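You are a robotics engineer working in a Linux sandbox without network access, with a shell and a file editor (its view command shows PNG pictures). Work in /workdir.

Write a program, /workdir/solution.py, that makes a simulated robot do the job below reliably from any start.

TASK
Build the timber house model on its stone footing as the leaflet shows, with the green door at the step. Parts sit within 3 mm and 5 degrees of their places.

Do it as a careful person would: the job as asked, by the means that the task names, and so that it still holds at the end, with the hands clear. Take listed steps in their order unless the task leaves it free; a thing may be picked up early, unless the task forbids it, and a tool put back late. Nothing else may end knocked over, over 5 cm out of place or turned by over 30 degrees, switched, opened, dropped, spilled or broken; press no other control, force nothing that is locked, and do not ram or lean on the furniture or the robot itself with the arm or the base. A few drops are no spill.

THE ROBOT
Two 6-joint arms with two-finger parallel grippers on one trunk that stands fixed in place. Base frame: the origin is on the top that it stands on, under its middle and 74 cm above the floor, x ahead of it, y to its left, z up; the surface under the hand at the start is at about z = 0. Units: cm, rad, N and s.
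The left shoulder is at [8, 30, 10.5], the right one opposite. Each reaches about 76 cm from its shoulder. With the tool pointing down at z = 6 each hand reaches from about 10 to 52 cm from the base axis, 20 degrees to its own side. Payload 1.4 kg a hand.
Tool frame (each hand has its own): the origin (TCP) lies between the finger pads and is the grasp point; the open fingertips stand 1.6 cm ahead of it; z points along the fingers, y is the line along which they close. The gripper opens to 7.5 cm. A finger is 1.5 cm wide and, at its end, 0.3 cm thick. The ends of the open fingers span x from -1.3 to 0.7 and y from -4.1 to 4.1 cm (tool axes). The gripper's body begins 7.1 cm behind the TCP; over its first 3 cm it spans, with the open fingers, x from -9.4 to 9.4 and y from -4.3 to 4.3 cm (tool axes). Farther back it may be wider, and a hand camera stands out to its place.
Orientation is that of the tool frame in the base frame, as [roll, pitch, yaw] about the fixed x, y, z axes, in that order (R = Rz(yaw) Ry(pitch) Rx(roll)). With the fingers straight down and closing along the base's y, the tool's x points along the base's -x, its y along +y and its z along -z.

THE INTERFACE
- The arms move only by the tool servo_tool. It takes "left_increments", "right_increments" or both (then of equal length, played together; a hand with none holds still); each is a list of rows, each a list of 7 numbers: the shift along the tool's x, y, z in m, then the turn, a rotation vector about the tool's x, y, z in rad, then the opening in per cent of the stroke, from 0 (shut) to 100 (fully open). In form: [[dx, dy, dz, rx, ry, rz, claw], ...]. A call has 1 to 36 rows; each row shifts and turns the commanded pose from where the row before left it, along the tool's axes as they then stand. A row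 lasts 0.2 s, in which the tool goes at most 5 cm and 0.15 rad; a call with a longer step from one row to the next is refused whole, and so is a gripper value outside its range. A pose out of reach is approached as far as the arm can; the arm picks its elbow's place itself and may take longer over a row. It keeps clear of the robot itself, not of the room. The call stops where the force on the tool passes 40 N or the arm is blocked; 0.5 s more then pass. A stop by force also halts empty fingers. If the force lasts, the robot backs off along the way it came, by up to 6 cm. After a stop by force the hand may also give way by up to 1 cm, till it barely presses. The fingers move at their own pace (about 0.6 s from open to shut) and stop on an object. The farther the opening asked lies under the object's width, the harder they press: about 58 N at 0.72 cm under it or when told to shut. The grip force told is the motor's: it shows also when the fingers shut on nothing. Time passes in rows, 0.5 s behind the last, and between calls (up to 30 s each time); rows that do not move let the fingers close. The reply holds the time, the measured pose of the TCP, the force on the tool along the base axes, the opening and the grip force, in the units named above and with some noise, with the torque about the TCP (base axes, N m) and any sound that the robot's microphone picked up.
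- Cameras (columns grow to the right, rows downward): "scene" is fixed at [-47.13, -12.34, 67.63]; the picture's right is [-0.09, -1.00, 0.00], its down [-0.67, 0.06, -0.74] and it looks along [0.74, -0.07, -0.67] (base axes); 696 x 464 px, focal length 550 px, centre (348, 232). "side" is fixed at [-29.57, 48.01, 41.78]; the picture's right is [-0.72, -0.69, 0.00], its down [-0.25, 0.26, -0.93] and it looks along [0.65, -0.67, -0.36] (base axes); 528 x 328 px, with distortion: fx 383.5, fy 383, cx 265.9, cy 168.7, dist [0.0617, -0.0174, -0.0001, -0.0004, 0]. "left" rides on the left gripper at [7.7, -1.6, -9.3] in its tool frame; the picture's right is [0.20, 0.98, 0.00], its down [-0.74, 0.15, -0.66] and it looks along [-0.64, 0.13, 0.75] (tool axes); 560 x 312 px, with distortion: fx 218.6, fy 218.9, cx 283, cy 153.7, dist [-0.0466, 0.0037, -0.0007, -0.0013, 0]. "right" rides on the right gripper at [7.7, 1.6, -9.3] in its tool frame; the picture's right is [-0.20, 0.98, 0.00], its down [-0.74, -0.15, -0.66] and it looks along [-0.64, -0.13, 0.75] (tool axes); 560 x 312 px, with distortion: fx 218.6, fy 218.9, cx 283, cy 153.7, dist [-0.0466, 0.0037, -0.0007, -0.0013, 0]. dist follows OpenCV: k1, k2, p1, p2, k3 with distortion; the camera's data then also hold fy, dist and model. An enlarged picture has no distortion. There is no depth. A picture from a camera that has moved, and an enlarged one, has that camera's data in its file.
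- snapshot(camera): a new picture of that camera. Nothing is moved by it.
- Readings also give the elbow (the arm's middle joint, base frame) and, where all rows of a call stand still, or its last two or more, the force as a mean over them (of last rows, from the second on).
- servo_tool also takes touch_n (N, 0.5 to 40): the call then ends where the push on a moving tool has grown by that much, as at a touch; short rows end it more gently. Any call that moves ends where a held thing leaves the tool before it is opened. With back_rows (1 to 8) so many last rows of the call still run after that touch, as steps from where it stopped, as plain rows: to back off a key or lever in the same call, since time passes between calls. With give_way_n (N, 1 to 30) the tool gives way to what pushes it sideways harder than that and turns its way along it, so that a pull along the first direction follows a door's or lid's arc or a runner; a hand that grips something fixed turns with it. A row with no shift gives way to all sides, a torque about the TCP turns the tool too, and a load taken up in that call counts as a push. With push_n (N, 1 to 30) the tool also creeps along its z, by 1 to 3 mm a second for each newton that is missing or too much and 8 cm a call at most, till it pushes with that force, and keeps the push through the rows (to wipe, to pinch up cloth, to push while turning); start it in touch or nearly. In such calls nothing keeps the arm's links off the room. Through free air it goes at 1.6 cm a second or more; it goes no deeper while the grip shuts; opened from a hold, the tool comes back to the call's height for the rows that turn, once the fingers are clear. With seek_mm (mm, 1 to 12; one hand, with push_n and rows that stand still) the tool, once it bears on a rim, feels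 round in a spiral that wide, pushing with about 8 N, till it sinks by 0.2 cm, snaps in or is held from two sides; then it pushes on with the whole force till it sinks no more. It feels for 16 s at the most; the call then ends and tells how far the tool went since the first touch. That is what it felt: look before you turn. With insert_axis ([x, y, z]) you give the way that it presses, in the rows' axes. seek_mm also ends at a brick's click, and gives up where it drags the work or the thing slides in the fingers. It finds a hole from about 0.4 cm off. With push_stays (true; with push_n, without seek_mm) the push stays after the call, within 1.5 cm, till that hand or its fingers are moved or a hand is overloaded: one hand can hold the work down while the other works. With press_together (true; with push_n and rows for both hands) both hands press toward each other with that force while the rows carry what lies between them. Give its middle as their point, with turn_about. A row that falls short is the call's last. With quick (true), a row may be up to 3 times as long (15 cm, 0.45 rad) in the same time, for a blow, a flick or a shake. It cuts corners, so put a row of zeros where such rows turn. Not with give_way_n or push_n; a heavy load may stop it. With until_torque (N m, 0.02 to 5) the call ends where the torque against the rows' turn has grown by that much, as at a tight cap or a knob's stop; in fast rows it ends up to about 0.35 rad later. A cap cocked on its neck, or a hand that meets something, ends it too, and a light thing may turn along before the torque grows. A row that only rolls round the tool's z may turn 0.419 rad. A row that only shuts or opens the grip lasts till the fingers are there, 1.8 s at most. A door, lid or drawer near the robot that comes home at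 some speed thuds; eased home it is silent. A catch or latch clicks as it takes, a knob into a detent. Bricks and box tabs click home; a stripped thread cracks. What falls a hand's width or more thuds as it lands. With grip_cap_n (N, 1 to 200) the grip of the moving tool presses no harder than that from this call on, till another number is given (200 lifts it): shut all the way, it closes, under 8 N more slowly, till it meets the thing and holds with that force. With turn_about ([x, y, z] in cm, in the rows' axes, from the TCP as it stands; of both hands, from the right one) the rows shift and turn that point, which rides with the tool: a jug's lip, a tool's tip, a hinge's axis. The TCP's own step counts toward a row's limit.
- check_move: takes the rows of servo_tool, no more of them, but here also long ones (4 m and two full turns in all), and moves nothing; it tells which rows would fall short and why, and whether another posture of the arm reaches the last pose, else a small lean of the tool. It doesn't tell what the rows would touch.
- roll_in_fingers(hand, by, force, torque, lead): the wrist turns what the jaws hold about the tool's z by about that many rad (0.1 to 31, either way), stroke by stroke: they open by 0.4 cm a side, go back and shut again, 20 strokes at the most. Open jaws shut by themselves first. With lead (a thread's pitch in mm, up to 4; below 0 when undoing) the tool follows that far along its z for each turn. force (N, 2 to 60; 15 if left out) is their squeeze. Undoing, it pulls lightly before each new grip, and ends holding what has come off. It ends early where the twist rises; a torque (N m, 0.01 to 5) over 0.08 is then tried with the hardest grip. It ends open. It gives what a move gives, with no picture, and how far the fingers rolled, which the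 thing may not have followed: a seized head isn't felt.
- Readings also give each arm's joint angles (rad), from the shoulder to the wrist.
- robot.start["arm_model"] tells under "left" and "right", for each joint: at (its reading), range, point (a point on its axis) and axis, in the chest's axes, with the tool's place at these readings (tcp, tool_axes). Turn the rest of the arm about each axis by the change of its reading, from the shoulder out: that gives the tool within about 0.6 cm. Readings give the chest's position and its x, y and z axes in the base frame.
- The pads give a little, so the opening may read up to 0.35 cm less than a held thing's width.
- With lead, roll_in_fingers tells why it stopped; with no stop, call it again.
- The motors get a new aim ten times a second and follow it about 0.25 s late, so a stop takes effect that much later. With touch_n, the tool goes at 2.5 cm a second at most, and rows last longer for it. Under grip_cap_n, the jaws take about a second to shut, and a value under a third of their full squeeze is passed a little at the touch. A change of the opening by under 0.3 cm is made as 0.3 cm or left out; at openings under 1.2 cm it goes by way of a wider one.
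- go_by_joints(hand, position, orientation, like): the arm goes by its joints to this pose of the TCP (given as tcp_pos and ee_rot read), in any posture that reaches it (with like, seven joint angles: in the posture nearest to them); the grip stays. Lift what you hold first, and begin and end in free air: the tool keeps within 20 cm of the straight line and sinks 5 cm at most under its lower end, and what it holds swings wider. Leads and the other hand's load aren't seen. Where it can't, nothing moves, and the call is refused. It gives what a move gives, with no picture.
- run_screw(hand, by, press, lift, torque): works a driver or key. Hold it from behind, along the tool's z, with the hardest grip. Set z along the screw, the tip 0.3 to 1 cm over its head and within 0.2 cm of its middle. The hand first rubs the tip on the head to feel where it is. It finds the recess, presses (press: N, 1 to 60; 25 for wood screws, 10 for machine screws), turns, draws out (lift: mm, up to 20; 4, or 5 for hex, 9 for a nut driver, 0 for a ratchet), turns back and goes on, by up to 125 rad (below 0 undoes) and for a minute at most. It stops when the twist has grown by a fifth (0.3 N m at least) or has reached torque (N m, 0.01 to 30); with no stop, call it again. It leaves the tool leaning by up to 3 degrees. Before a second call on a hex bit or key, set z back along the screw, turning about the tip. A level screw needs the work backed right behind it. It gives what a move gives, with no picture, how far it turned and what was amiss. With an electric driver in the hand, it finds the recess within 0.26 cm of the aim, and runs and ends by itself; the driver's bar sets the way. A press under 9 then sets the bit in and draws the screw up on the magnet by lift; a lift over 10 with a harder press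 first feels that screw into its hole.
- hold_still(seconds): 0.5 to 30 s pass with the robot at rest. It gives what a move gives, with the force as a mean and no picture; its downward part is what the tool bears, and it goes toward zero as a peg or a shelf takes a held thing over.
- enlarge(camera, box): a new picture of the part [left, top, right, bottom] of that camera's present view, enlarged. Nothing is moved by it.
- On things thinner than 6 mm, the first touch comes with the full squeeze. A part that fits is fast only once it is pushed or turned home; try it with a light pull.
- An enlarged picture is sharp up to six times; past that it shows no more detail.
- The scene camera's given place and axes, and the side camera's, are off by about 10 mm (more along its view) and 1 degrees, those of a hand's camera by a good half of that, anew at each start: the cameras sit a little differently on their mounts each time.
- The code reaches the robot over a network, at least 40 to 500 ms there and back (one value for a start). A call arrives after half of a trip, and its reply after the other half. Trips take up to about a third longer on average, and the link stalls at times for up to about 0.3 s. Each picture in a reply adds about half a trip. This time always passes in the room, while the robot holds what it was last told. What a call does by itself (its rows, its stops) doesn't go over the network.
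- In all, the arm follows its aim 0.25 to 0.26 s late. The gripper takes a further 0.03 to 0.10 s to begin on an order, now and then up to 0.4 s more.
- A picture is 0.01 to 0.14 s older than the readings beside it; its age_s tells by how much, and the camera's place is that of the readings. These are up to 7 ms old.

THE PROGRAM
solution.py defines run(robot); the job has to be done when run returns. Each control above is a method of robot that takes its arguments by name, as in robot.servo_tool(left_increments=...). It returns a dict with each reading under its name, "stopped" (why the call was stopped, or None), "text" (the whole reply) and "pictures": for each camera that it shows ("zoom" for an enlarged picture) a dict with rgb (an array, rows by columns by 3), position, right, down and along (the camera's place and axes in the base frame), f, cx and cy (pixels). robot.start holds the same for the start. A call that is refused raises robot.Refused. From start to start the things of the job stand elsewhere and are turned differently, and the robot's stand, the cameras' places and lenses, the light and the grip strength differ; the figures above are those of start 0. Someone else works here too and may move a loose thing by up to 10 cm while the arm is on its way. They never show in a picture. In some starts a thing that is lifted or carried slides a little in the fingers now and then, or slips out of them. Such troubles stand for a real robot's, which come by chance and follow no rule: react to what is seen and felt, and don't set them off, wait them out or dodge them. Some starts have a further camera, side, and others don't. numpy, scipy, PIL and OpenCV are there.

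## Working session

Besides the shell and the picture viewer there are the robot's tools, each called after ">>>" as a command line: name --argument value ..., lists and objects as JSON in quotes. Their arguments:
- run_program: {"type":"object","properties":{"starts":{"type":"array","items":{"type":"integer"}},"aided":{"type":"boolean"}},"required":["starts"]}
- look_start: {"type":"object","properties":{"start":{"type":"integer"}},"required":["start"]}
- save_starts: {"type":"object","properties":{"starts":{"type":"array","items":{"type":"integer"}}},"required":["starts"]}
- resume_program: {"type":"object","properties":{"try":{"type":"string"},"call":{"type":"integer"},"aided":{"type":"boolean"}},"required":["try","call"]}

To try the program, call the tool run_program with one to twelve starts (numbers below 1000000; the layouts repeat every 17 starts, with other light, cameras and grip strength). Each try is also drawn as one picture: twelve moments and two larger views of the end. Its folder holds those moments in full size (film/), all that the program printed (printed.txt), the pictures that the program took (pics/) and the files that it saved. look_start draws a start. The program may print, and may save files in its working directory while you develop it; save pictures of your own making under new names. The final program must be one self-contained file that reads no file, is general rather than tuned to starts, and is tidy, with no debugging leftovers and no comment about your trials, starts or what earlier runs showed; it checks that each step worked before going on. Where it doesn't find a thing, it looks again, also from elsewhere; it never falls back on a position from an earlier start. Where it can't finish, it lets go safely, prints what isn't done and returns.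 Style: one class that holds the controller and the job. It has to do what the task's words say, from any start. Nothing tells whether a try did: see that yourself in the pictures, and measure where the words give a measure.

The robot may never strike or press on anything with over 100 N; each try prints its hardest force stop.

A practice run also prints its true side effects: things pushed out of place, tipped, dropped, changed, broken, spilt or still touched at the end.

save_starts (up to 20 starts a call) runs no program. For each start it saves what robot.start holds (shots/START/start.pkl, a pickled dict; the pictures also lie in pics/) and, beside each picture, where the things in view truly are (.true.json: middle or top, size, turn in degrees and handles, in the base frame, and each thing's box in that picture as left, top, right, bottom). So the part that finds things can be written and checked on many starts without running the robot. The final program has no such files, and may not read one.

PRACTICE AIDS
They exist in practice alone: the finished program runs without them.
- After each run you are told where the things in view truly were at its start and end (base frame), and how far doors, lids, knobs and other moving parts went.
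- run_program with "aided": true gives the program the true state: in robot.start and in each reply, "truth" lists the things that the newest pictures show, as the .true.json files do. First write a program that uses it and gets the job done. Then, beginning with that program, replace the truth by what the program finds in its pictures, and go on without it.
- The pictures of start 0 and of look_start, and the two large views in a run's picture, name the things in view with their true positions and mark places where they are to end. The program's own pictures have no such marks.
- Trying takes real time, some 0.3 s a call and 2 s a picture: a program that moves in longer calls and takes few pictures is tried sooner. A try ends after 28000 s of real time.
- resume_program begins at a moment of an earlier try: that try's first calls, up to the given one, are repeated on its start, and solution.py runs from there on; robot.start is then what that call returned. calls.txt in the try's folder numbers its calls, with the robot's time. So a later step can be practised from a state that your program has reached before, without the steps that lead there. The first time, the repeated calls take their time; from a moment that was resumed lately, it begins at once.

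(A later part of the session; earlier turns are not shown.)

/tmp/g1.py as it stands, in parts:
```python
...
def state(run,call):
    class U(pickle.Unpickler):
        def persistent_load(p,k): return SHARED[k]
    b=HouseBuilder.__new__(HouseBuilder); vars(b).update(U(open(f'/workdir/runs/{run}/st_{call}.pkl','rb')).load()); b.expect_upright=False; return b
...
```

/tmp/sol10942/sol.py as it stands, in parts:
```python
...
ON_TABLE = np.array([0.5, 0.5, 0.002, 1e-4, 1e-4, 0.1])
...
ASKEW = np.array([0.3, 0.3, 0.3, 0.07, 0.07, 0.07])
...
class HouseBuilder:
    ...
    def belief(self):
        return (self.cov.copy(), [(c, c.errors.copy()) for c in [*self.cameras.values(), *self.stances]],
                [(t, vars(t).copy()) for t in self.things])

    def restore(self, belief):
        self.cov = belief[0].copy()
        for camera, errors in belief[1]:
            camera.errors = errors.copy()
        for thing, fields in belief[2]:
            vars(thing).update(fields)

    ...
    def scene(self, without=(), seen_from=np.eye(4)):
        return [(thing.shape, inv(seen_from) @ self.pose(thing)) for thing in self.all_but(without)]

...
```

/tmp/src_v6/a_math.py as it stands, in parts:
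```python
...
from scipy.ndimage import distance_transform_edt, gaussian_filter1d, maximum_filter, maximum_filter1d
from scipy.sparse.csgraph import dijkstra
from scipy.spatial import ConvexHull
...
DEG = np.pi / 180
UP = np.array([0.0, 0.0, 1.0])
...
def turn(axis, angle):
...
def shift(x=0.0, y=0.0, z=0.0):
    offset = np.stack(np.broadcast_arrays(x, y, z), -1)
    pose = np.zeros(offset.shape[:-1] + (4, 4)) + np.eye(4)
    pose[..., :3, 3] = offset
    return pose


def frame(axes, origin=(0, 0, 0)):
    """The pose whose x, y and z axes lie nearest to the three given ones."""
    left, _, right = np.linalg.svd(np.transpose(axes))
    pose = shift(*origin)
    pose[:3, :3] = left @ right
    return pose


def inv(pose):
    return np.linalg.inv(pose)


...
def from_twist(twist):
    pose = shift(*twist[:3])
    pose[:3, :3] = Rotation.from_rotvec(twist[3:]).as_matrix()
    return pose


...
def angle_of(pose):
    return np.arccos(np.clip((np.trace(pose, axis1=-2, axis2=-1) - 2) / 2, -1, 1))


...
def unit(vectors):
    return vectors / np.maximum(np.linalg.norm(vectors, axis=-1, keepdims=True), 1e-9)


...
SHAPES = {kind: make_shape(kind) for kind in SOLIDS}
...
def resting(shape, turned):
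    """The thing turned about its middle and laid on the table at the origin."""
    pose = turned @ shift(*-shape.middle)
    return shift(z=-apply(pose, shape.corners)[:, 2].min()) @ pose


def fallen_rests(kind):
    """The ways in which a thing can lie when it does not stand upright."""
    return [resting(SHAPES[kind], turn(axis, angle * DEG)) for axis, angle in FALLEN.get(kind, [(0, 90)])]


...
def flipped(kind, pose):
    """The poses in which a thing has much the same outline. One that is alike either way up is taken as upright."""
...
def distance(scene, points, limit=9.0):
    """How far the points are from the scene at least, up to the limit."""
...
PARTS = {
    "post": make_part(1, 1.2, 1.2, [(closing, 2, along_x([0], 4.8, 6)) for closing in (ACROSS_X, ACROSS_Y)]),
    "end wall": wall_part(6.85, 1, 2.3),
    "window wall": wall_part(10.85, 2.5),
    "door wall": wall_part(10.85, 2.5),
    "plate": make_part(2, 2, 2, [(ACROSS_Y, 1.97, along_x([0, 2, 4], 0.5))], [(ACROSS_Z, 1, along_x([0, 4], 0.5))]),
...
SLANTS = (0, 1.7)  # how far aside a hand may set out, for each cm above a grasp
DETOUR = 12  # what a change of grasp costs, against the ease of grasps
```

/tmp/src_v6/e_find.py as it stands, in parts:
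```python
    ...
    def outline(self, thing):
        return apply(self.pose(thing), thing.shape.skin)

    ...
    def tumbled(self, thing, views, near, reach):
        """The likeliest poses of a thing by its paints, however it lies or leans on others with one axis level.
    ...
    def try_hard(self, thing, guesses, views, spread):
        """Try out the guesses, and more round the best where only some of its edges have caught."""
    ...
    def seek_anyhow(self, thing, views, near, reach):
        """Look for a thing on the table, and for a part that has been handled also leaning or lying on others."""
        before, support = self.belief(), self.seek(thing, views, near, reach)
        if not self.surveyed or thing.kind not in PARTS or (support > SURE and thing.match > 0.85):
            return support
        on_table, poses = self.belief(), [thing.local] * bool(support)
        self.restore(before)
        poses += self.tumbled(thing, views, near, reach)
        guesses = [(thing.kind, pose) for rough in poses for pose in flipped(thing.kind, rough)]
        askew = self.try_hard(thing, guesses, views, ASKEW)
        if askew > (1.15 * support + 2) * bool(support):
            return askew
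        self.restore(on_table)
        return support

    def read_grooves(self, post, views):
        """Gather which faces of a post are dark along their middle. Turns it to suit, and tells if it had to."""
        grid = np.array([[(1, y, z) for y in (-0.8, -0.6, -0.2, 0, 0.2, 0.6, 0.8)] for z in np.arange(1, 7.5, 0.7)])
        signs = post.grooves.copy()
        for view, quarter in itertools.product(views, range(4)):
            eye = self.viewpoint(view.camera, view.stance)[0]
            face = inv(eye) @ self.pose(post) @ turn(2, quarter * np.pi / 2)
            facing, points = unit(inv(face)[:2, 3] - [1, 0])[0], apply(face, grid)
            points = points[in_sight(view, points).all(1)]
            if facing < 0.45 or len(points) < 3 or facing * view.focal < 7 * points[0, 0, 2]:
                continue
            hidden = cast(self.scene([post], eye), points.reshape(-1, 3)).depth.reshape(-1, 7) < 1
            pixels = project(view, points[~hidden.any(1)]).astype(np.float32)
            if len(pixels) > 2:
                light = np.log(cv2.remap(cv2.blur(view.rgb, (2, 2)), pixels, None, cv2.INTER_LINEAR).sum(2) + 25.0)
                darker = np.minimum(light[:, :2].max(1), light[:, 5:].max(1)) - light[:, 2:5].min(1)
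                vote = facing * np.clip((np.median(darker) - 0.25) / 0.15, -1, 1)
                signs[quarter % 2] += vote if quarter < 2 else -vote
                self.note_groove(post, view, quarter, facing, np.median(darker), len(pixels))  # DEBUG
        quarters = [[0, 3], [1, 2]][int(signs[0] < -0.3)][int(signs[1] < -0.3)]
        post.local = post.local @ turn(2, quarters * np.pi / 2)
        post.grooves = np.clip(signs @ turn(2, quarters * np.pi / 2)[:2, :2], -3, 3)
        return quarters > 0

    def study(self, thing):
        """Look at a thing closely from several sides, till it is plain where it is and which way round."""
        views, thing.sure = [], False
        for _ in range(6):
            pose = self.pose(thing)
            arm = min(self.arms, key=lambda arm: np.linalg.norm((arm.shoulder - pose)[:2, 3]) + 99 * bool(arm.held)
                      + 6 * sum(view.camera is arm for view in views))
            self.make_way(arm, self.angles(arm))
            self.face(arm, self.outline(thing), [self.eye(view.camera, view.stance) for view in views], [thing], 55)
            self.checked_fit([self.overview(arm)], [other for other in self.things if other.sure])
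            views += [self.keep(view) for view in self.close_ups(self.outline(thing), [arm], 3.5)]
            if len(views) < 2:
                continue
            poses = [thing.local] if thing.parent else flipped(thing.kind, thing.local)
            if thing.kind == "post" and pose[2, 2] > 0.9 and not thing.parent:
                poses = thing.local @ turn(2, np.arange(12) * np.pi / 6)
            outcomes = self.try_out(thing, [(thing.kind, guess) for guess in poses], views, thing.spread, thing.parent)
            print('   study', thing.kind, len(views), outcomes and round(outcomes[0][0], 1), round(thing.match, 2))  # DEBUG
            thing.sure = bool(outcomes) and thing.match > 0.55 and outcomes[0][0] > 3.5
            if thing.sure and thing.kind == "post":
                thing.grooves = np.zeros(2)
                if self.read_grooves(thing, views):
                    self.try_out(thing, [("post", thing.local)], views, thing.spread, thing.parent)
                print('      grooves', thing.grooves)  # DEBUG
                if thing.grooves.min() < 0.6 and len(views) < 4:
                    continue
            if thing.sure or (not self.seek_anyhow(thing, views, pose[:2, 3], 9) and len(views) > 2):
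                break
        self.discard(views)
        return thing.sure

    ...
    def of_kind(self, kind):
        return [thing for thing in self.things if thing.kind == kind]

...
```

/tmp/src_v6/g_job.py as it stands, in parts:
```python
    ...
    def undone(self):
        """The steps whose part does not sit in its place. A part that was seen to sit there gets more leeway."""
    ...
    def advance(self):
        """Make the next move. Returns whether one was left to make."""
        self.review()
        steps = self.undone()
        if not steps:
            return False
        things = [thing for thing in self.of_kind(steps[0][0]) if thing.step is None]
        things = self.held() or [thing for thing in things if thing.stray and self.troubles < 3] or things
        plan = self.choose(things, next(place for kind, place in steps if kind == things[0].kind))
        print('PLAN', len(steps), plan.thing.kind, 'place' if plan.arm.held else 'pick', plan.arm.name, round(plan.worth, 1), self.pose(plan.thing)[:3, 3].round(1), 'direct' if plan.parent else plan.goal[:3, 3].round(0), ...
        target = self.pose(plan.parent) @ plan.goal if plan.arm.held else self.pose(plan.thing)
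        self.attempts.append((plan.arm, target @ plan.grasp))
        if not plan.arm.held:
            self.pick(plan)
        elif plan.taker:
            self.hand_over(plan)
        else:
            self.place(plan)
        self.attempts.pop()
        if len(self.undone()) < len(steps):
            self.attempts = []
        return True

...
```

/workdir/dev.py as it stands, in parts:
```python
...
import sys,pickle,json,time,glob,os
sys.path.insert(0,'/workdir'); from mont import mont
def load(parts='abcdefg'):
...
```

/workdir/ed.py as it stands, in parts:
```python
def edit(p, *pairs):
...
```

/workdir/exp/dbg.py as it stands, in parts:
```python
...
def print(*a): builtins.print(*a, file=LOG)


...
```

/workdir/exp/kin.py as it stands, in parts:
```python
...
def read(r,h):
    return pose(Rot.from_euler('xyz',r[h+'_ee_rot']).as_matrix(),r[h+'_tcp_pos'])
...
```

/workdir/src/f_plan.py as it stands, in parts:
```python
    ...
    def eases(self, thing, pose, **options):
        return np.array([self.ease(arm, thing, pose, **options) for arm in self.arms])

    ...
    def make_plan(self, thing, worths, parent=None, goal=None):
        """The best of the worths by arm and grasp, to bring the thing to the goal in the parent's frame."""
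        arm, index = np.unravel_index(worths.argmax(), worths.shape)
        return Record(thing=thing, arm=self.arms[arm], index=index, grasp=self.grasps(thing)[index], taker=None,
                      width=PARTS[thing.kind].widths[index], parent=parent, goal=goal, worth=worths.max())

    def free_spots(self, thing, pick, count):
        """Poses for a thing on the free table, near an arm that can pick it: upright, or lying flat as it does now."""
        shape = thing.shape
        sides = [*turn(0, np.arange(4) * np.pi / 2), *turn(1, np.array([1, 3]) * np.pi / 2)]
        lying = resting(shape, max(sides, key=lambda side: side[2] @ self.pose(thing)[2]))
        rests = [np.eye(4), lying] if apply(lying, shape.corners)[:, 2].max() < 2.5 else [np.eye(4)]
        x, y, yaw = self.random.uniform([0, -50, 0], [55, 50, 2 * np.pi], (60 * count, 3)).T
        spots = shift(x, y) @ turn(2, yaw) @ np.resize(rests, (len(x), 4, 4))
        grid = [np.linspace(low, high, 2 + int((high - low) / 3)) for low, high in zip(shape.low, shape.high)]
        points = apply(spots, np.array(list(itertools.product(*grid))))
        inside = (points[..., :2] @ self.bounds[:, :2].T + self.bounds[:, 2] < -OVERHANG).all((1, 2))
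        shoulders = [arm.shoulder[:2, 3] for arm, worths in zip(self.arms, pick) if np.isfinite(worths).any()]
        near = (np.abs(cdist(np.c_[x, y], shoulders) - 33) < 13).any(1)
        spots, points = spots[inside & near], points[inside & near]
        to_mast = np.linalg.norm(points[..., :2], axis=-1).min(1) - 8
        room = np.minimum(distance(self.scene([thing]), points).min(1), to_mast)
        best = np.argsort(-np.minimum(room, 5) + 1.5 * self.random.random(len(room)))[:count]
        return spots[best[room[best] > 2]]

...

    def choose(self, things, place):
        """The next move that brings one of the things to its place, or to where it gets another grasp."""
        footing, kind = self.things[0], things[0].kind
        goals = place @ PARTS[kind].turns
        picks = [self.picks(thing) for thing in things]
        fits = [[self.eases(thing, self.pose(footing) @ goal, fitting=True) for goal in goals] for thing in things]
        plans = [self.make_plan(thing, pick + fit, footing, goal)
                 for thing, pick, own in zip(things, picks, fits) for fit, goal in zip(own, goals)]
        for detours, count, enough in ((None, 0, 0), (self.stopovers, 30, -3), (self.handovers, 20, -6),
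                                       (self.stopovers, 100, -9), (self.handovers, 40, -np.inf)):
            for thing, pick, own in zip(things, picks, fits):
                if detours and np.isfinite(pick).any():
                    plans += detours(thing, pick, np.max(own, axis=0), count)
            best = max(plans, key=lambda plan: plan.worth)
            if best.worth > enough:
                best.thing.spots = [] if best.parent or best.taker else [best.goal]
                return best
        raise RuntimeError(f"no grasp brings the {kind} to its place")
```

```bash
cd /workdir && python3 - <<'E'
from ed import edit
edit('src/a_math.py',('''def fallen_rests(kind):
''','''def laid_flat(shape, pose):
    """The thing tipped onto its side that is nearest to the table, its middle staying over the same spot."""
    axis = np.abs(pose[2, :3]).argmax()
    normal = pose[:3, axis] * np.sign(pose[2, axis])
    tipped = from_twist(np.r_[0, 0, 0, unit(np.cross(normal, UP)) * np.arccos(min(normal[2], 1))])
    return shift(*(pose @ [*shape.middle, 1])[:2]) @ resting(shape, tipped @ frame(pose[:3, :3].T))


def fallen_rests(kind):
'''))
edit('src/f_plan.py',('''        sides = [*turn(0, np.arange(4) * np.pi / 2), *turn(1, np.array([1, 3]) * np.pi / 2)]
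        lying = resting(shape, max(sides, key=lambda side: side[2] @ self.pose(thing)[2]))
''','''        lying = resting(shape, laid_flat(shape, self.pose(thing)) * [1, 1, 1, 0] + np.diag([0, 0, 0, 1]))
'''))
E
python3 - <<'E'
from ed import edit
import os; os.chdir('/workdir')
# simpler: let resting() drop the shift itself
edit('src/a_math.py',('''    """The thing turned about its middle and laid on the table at the origin."""
    pose = turned @ shift(*-shape.middle)
''','''    """The thing turned as this pose is, and laid on the table with its middle over the origin."""
    pose = frame(turned[:3, :3].T) @ shift(*-shape.middle)
'''),('''resting(shape, tipped @ frame(pose[:3, :3].T))''','''resting(shape, tipped @ pose)'''))
edit('src/f_plan.py',('''laid_flat(shape, self.pose(thing)) * [1, 1, 1, 0] + np.diag([0, 0, 0, 1]))''','''laid_flat(shape, self.pose(thing)))'''),
(('''    def choose(self, things, place):''','''        for detours, count, enough'''),'''    def sacrifices(self, things, picks, places):
        """For each of like things, what it costs to do without it at these later places."""
        if len(things) < 2:
            return [0]
        goals = self.pose(self.things[0]) @ np.reshape(places, (-1, 1, 4, 4)) @ PARTS[things[0].kind].turns
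        fits = [np.max([self.eases(things[0], goal, fitting=True) for goal in turned], axis=0) for turned in goals]
        worths = np.array([[max((pick + fit).max(), -DETOUR / 2) for fit in fits] for pick in picks])
        rests = [np.delete(worths, k, axis=0) for k in range(len(things))]
        totals = np.array([rest[linear_sum_assignment(rest, maximize=True)].sum() for rest in rests])
        return totals.max() - totals

    def choose(self, things, place, *later):
        """The next move that brings one of the things to its place, or to where it gets another grasp."""
        footing, kind = self.things[0], things[0].kind
        goals = place @ PARTS[kind].turns
        picks = [self.picks(thing) for thing in things]
        picks = [pick - cost for pick, cost in zip(picks, self.sacrifices(things, picks, later))]
        fits = [[self.eases(thing, self.pose(footing) @ goal, fitting=True) for goal in goals] for thing in things]
        plans = [self.make_plan(thing, pick + fit, footing, goal)
                 for thing, pick, own in zip(things, picks, fits) for fit, goal in zip(own, goals)]
'''),
('''                return best
        raise RuntimeError(f"no grasp''','''                return best
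        for thing in things:
            thing.sure = False
        raise RuntimeError(f"no grasp'''))
edit('src/a_math.py',('from scipy.sparse.csgraph','from scipy.optimize import linear_sum_assignment\nfrom scipy.sparse.csgraph'))
edit('src/g_job.py',('''self.choose(things, next(place for kind, place in steps if kind == things[0].kind))''','''self.choose(things, *[place for kind, place in steps if kind == things[0].kind])'''))
edit('src/e_find.py',(('''        on_table, poses = self.belief(), [thing.local] * bool(support)''','''    def read_grooves'''),'''        on_table, poses = self.belief(), [thing.local] * bool(support)
        self.restore(before)
        poses += self.tumbled(thing, views, near, reach)
        guesses = [(thing.kind, pose) for rough in poses for pose in flipped(thing.kind, rough)]
        askew = self.try_hard(thing, guesses, views, ASKEW)
        if askew:
            leaning, flat = self.belief(), laid_flat(thing.shape, thing.local)
            propped = distance(self.scene([thing]), self.outline(thing)).min() < 1
            self.restore(before)
            level = self.try_hard(thing, [(thing.kind, flat)], views, ON_TABLE)
            if level > support:
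                support, on_table = level, self.belief()
            if askew > ((1.15 if propped else 1.6) * support + 2) * bool(support):
                self.restore(leaning)
                return askew
        self.restore(on_table)
        return support

'''),
('''        views, thing.sure = [], False
        for _ in range(6):''','''        views, needed, thing.sure = [], 2, False
        for _ in range(6):'''),
('''            if len(views) < 2:
                continue
            poses = [thing.local]''','''            if len(views) < needed:
                continue
            poses = [thing.local]'''),
('''            if thing.sure or (not self.seek_anyhow(thing, views, pose[:2, 3], 9) and len(views) > 2):
                break
''','''            if not thing.sure and self.seek_anyhow(thing, views, pose[:2, 3], 11):
                needed = min(len(views) + 2, 6)
            elif thing.sure or len(views) > 2:
                break
'''))
E
cat > /tmp/g6.py <<'E'
import sys; sys.path.insert(0,'/tmp')
from g1 import *
import re
R=np.random.default_rng(0)
for k in ('plate','roof','post'):
    P=from_twist(np.r_[5,6,7,R.normal(size=3)]); L=laid_flat(SHAPES[k],P); print(k,P[2,:3].round(2),L[2].round(2),(P@[*SHAPES[k].middle,1])[:2],(L@[*SHAPES[k].middle,1])[:3],angle_of(inv(P)@L)/DEG)
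for run in ('031_start85','029_start68','031_start99','031_start100','029_start77','031_start93','031_start113','029_start72'):
    log=open(f'/workdir/runs/{run}/log.txt').read(); seen=set()
    for m in re.finditer(r'=== call (\d+)[^\n]*\nPLAN (\d+) ([a-z ]+) pick (.*)',log):
        if m[2] not in ('15','14','13','10','7','5') or m[2] in seen: continue
        seen.add(m[2]); b=state(run,int(m[1])); steps=b.undone(); things=[t for t in b.of_kind(m[3]) if t.step is None]; t0=time.time()
        c=b.sacrifices(things,[b.picks(t) for t in things],[p for k,p in steps if k==m[3]][1:])
        if max(c)>1.5:
            p=b.choose(things,*[p for k,p in steps if k==m[3]])
            print(run,m[2],m[3],c.round(1),'was',m[4],'now',p.arm.name,round(p.worth,1),b.pose(p.thing)[:2,3].round(1),bool(p.parent),'%.1fs'%(time.time()-t0))
E
./py /tmp/g6.py
```

```text
plate [0.16 0.08 0.98] [-0.   -0.    1.    0.01] [4.96 5.92] [4.96 5.92 0.51] 10.270947985208101
roof [0.52 0.   0.86] [-0. -0.  1.  0.] [3.46 5.39] [3.46 5.39 3.2 ] 31.099267659886614
post [-0.88  0.47  0.  ] [-1. -0. -0.  1.] [5.87 1.18] [5.87 1.18 1.  ] 28.21209236250484
031_start85 15 post [ 0.  13.2 13.6 14.2] was right 8.0 [ 6.9 -8.5  0. ] direct  now right 0.4 [ -3.6 -17. ] False 19.6s
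031_start85 14 post [ 0.  13.2 13.6] was right 7.7 [ 10.4 -15.1  -0. ] direct  now left -1.3 [ -3.5 -17. ] False 20.1s
031_start85 13 post [ 0.  13.2] was right 5.8 [-9.  -7.3 -0. ] direct  now left 2.2 [ -3.5 -16.9] False 13.7s
031_start85 10 end wall [ 0.  13.5] was right 7.5 [14.2  3.   0.6] direct  now left 6.9 [ 6.  10.4] True 6.4s
029_start68 15 post [14.2  0.  13.2 13.6] was right 8.0 [ 7.6 -8.8 -0. ] direct  now left -1.8 [ -2.9 -17.3] False 21.2s
029_start68 14 post [ 0.  13.2 13.7] was right 7.7 [ 11.1 -15.4   0. ] direct  now left -1.0 [ -2.9 -17.3] False 20.9s
029_start68 13 post [ 0.  13.2] was right 6.0 [-8.4 -7.6 -0. ] direct  now right 1.7 [ -2.8 -17.2] False 11.9s
029_start68 10 end wall [7.7 0. ] was right 7.5 [14.9  2.7  0.6] direct  now left 6.8 [ 6.7 10.1] True 7.0s
031_start99 10 end wall [11.9  0. ] was right 7.6 [15.2  0.3  0.6] direct  now left 6.8 [8.4 9. ] True 7.1s
029_start77 15 post [0.  1.7 0.6 1.4] was left 8.0 [28.7 30.8 -0. ] direct  now left 7.1 [18.9 36.5] True 3.4s
029_start77 13 post [ 0.  13.1] was left 7.9 [18.9 36.5  0. ] direct  now left 7.2 [14.8 21.9] True 1.5s
031_start93 13 post [4.7 0. ] was left 8.0 [33.6 33.9  0. ] direct  now left 7.7 [13.8 39.3] True 1.4s
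031_start113 15 post [2.4 2.5 2.5 0. ] was left 7.2 [26.4 30.5 -0. ] direct  now left 4.7 [19.8 17.9] True 3.3s
031_start113 14 post [2.4 2.1 0. ] was left 7.1 [21.7 26.2 -0. ] direct  now left 5.1 [21.7 26.2] True 2.2s
031_start113 13 post [2.1 0. ] was left 8.0 [19.8 17.9  0. ] direct  now left 5.8 [19.8 17.9] True 1.3s
```

```bash
cd /workdir && python3 - <<'E'
from ed import edit
edit('src/f_plan.py',('max((pick + fit).max(), -DETOUR / 2)','max((pick + fit).max(), INDIRECT)'))
edit('src/a_math.py',('''DETOUR = 12  # what a change of grasp costs, against the ease of grasps
''','''DETOUR = 12  # what a change of grasp costs, against the ease of grasps
INDIRECT = 4  # the most that a move with such a change is worth
'''))
E
./py /tmp/g6.py | tail -n +4; cat /tmp/t4.py
```

```text
031_start85 15 post [0.  3.2 3.6 4.2] was right 8.0 [ 6.9 -8.5  0. ] direct  now right 4.0 [ 10.4 -15.1] True 5.1s
031_start85 14 post [0.  3.2 3.6] was right 7.7 [ 10.4 -15.1  -0. ] direct  now right 4.1 [ 10.4 -15.1] True 3.3s
031_start85 13 post [0.  3.2] was right 5.8 [-9.  -7.3 -0. ] direct  now right 2.7 [-9.  -7.3] True 1.8s
031_start85 10 end wall [0.  3.5] was right 7.5 [14.2  3.   0.6] direct  now left 6.9 [ 6.  10.4] True 5.7s
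029_start68 15 post [4.2 0.  3.2 3.6] was right 8.0 [ 7.6 -8.8 -0. ] direct  now right 4.0 [ 11.1 -15.5] True 4.1s
029_start68 14 post [0.  3.2 3.7] was right 7.7 [ 11.1 -15.4   0. ] direct  now right 4.1 [ 11.1 -15.4] True 2.2s
029_start68 13 post [0.  3.2] was right 6.0 [-8.4 -7.6 -0. ] direct  now right 2.8 [-8.4 -7.6] True 1.2s
029_start68 10 end wall [3.5 0. ] was right 7.5 [14.9  2.7  0.6] direct  now left 6.8 [ 6.7 10.1] True 5.6s
031_start99 10 end wall [3.5 0. ] was right 7.6 [15.2  0.3  0.6] direct  now left 6.8 [8.4 9. ] True 6.7s
029_start77 15 post [0.  1.7 0.6 1.4] was left 8.0 [28.7 30.8 -0. ] direct  now left 7.1 [18.9 36.5] True 3.2s
029_start77 13 post [0.  3.1] was left 7.9 [18.9 36.5  0. ] direct  now left 7.2 [14.8 21.9] True 1.4s
031_start93 13 post [4. 0.] was left 8.0 [33.6 33.9  0. ] direct  now left 7.7 [13.8 39.3] True 1.6s
031_start113 15 post [2.4 2.5 2.5 0. ] was left 7.2 [26.4 30.5 -0. ] direct  now left 4.7 [19.8 17.9] True 3.6s
031_start113 14 post [2.4 2.1 0. ] was left 7.1 [21.7 26.2 -0. ] direct  now left 5.1 [21.7 26.2] True 2.2s
031_start113 13 post [2.1 0. ] was left 8.0 [19.8 17.9  0. ] direct  now left 5.8 [19.8 17.9] True 1.2s
from dev import *
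import io,contextlib
def replay(run,upto=None):
    b,V,n=new_log(run); k=len(b.cameras)+2; V=V[:upto or k+12]
    for v in V:
        if v.camera.name in('left','right'): b.keep(v)
    with contextlib.redirect_stdout(io.StringIO()):
        b.register(V[:k]); b.register(V[k:k+2]); b.register(V[k+2:k+4])
        for v in V[k+4:]: b.checked_fit([v])
    return b,V,n
def crops(b,V,p,r=3.5,size=200):
    out=[]
    for v in V:
        E=inv(b.viewpoint(v.camera,v.stance)[0]); c=apply(E,np.array([p]))
        if not in_sight(v,c)[0]: continue
        u=project(v,c)[0]; h=r*v.focal/c[0,2]; M=np.array([[size/2/h,0,size/2-u[0]*size/2/h],[0,size/2/h,size/2-u[1]*size/2/h]])
        im=cv2.warpAffine(v.rgb[...,::-1].copy(),M,(size,size),flags=cv2.INTER_CUBIC); im2=im.copy()
        e=edge_points(v,b.scene(seen_from=inv(E)),range(len(b.things)),1); lk,pl=edge_profiles(v,e,1); s=(lk*np.exp(-.5*(pl/1.1)**2)).max(1)
        for q,g in zip(e.pixels@M[:,:2].T+M[:,2],s): cv2.circle(im2,tuple(q.astype(int)),1,(0,255,0) if g>.35 else (0,255,255) if g>.12 else (255,0,255),-1)
        cv2.putText(im,v.camera.name[:2],(2,12),0,.45,(0,0,255)); out.append(np.vstack([im,im2]))
    return out
if __name__=='__main__':
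    b,V,n=replay(sys.argv[1]); T=b.trusted(V); print(len(V),len(T))
    with contextlib.redirect_stdout(io.StringIO()) as f: b.find_missing(V)
    print(''.join(l[:140]+'\n' for l in f.getvalue()[f.getvalue().index('chimney'):].split('\n')[:9])); report(b,n)
    W=layout(n); F=[T for k,T in W if k=='footing'][0]; P=b.pose(b.things[0])@inv(F)@[T for k,T in W if k=='chimney'][0]; print(P[:3,3])
    if not b.of_kind('chimney'): b.add_thing('chimney',P)
    o=crops(b,T,P[:3,3]+[0,0,1.5]); cv2.imwrite('v/a.png',np.hstack(o[:7]))
```

```bash
cd /workdir && ./mk && cp -r src /tmp/src_v7
```

```text
(no output)
```

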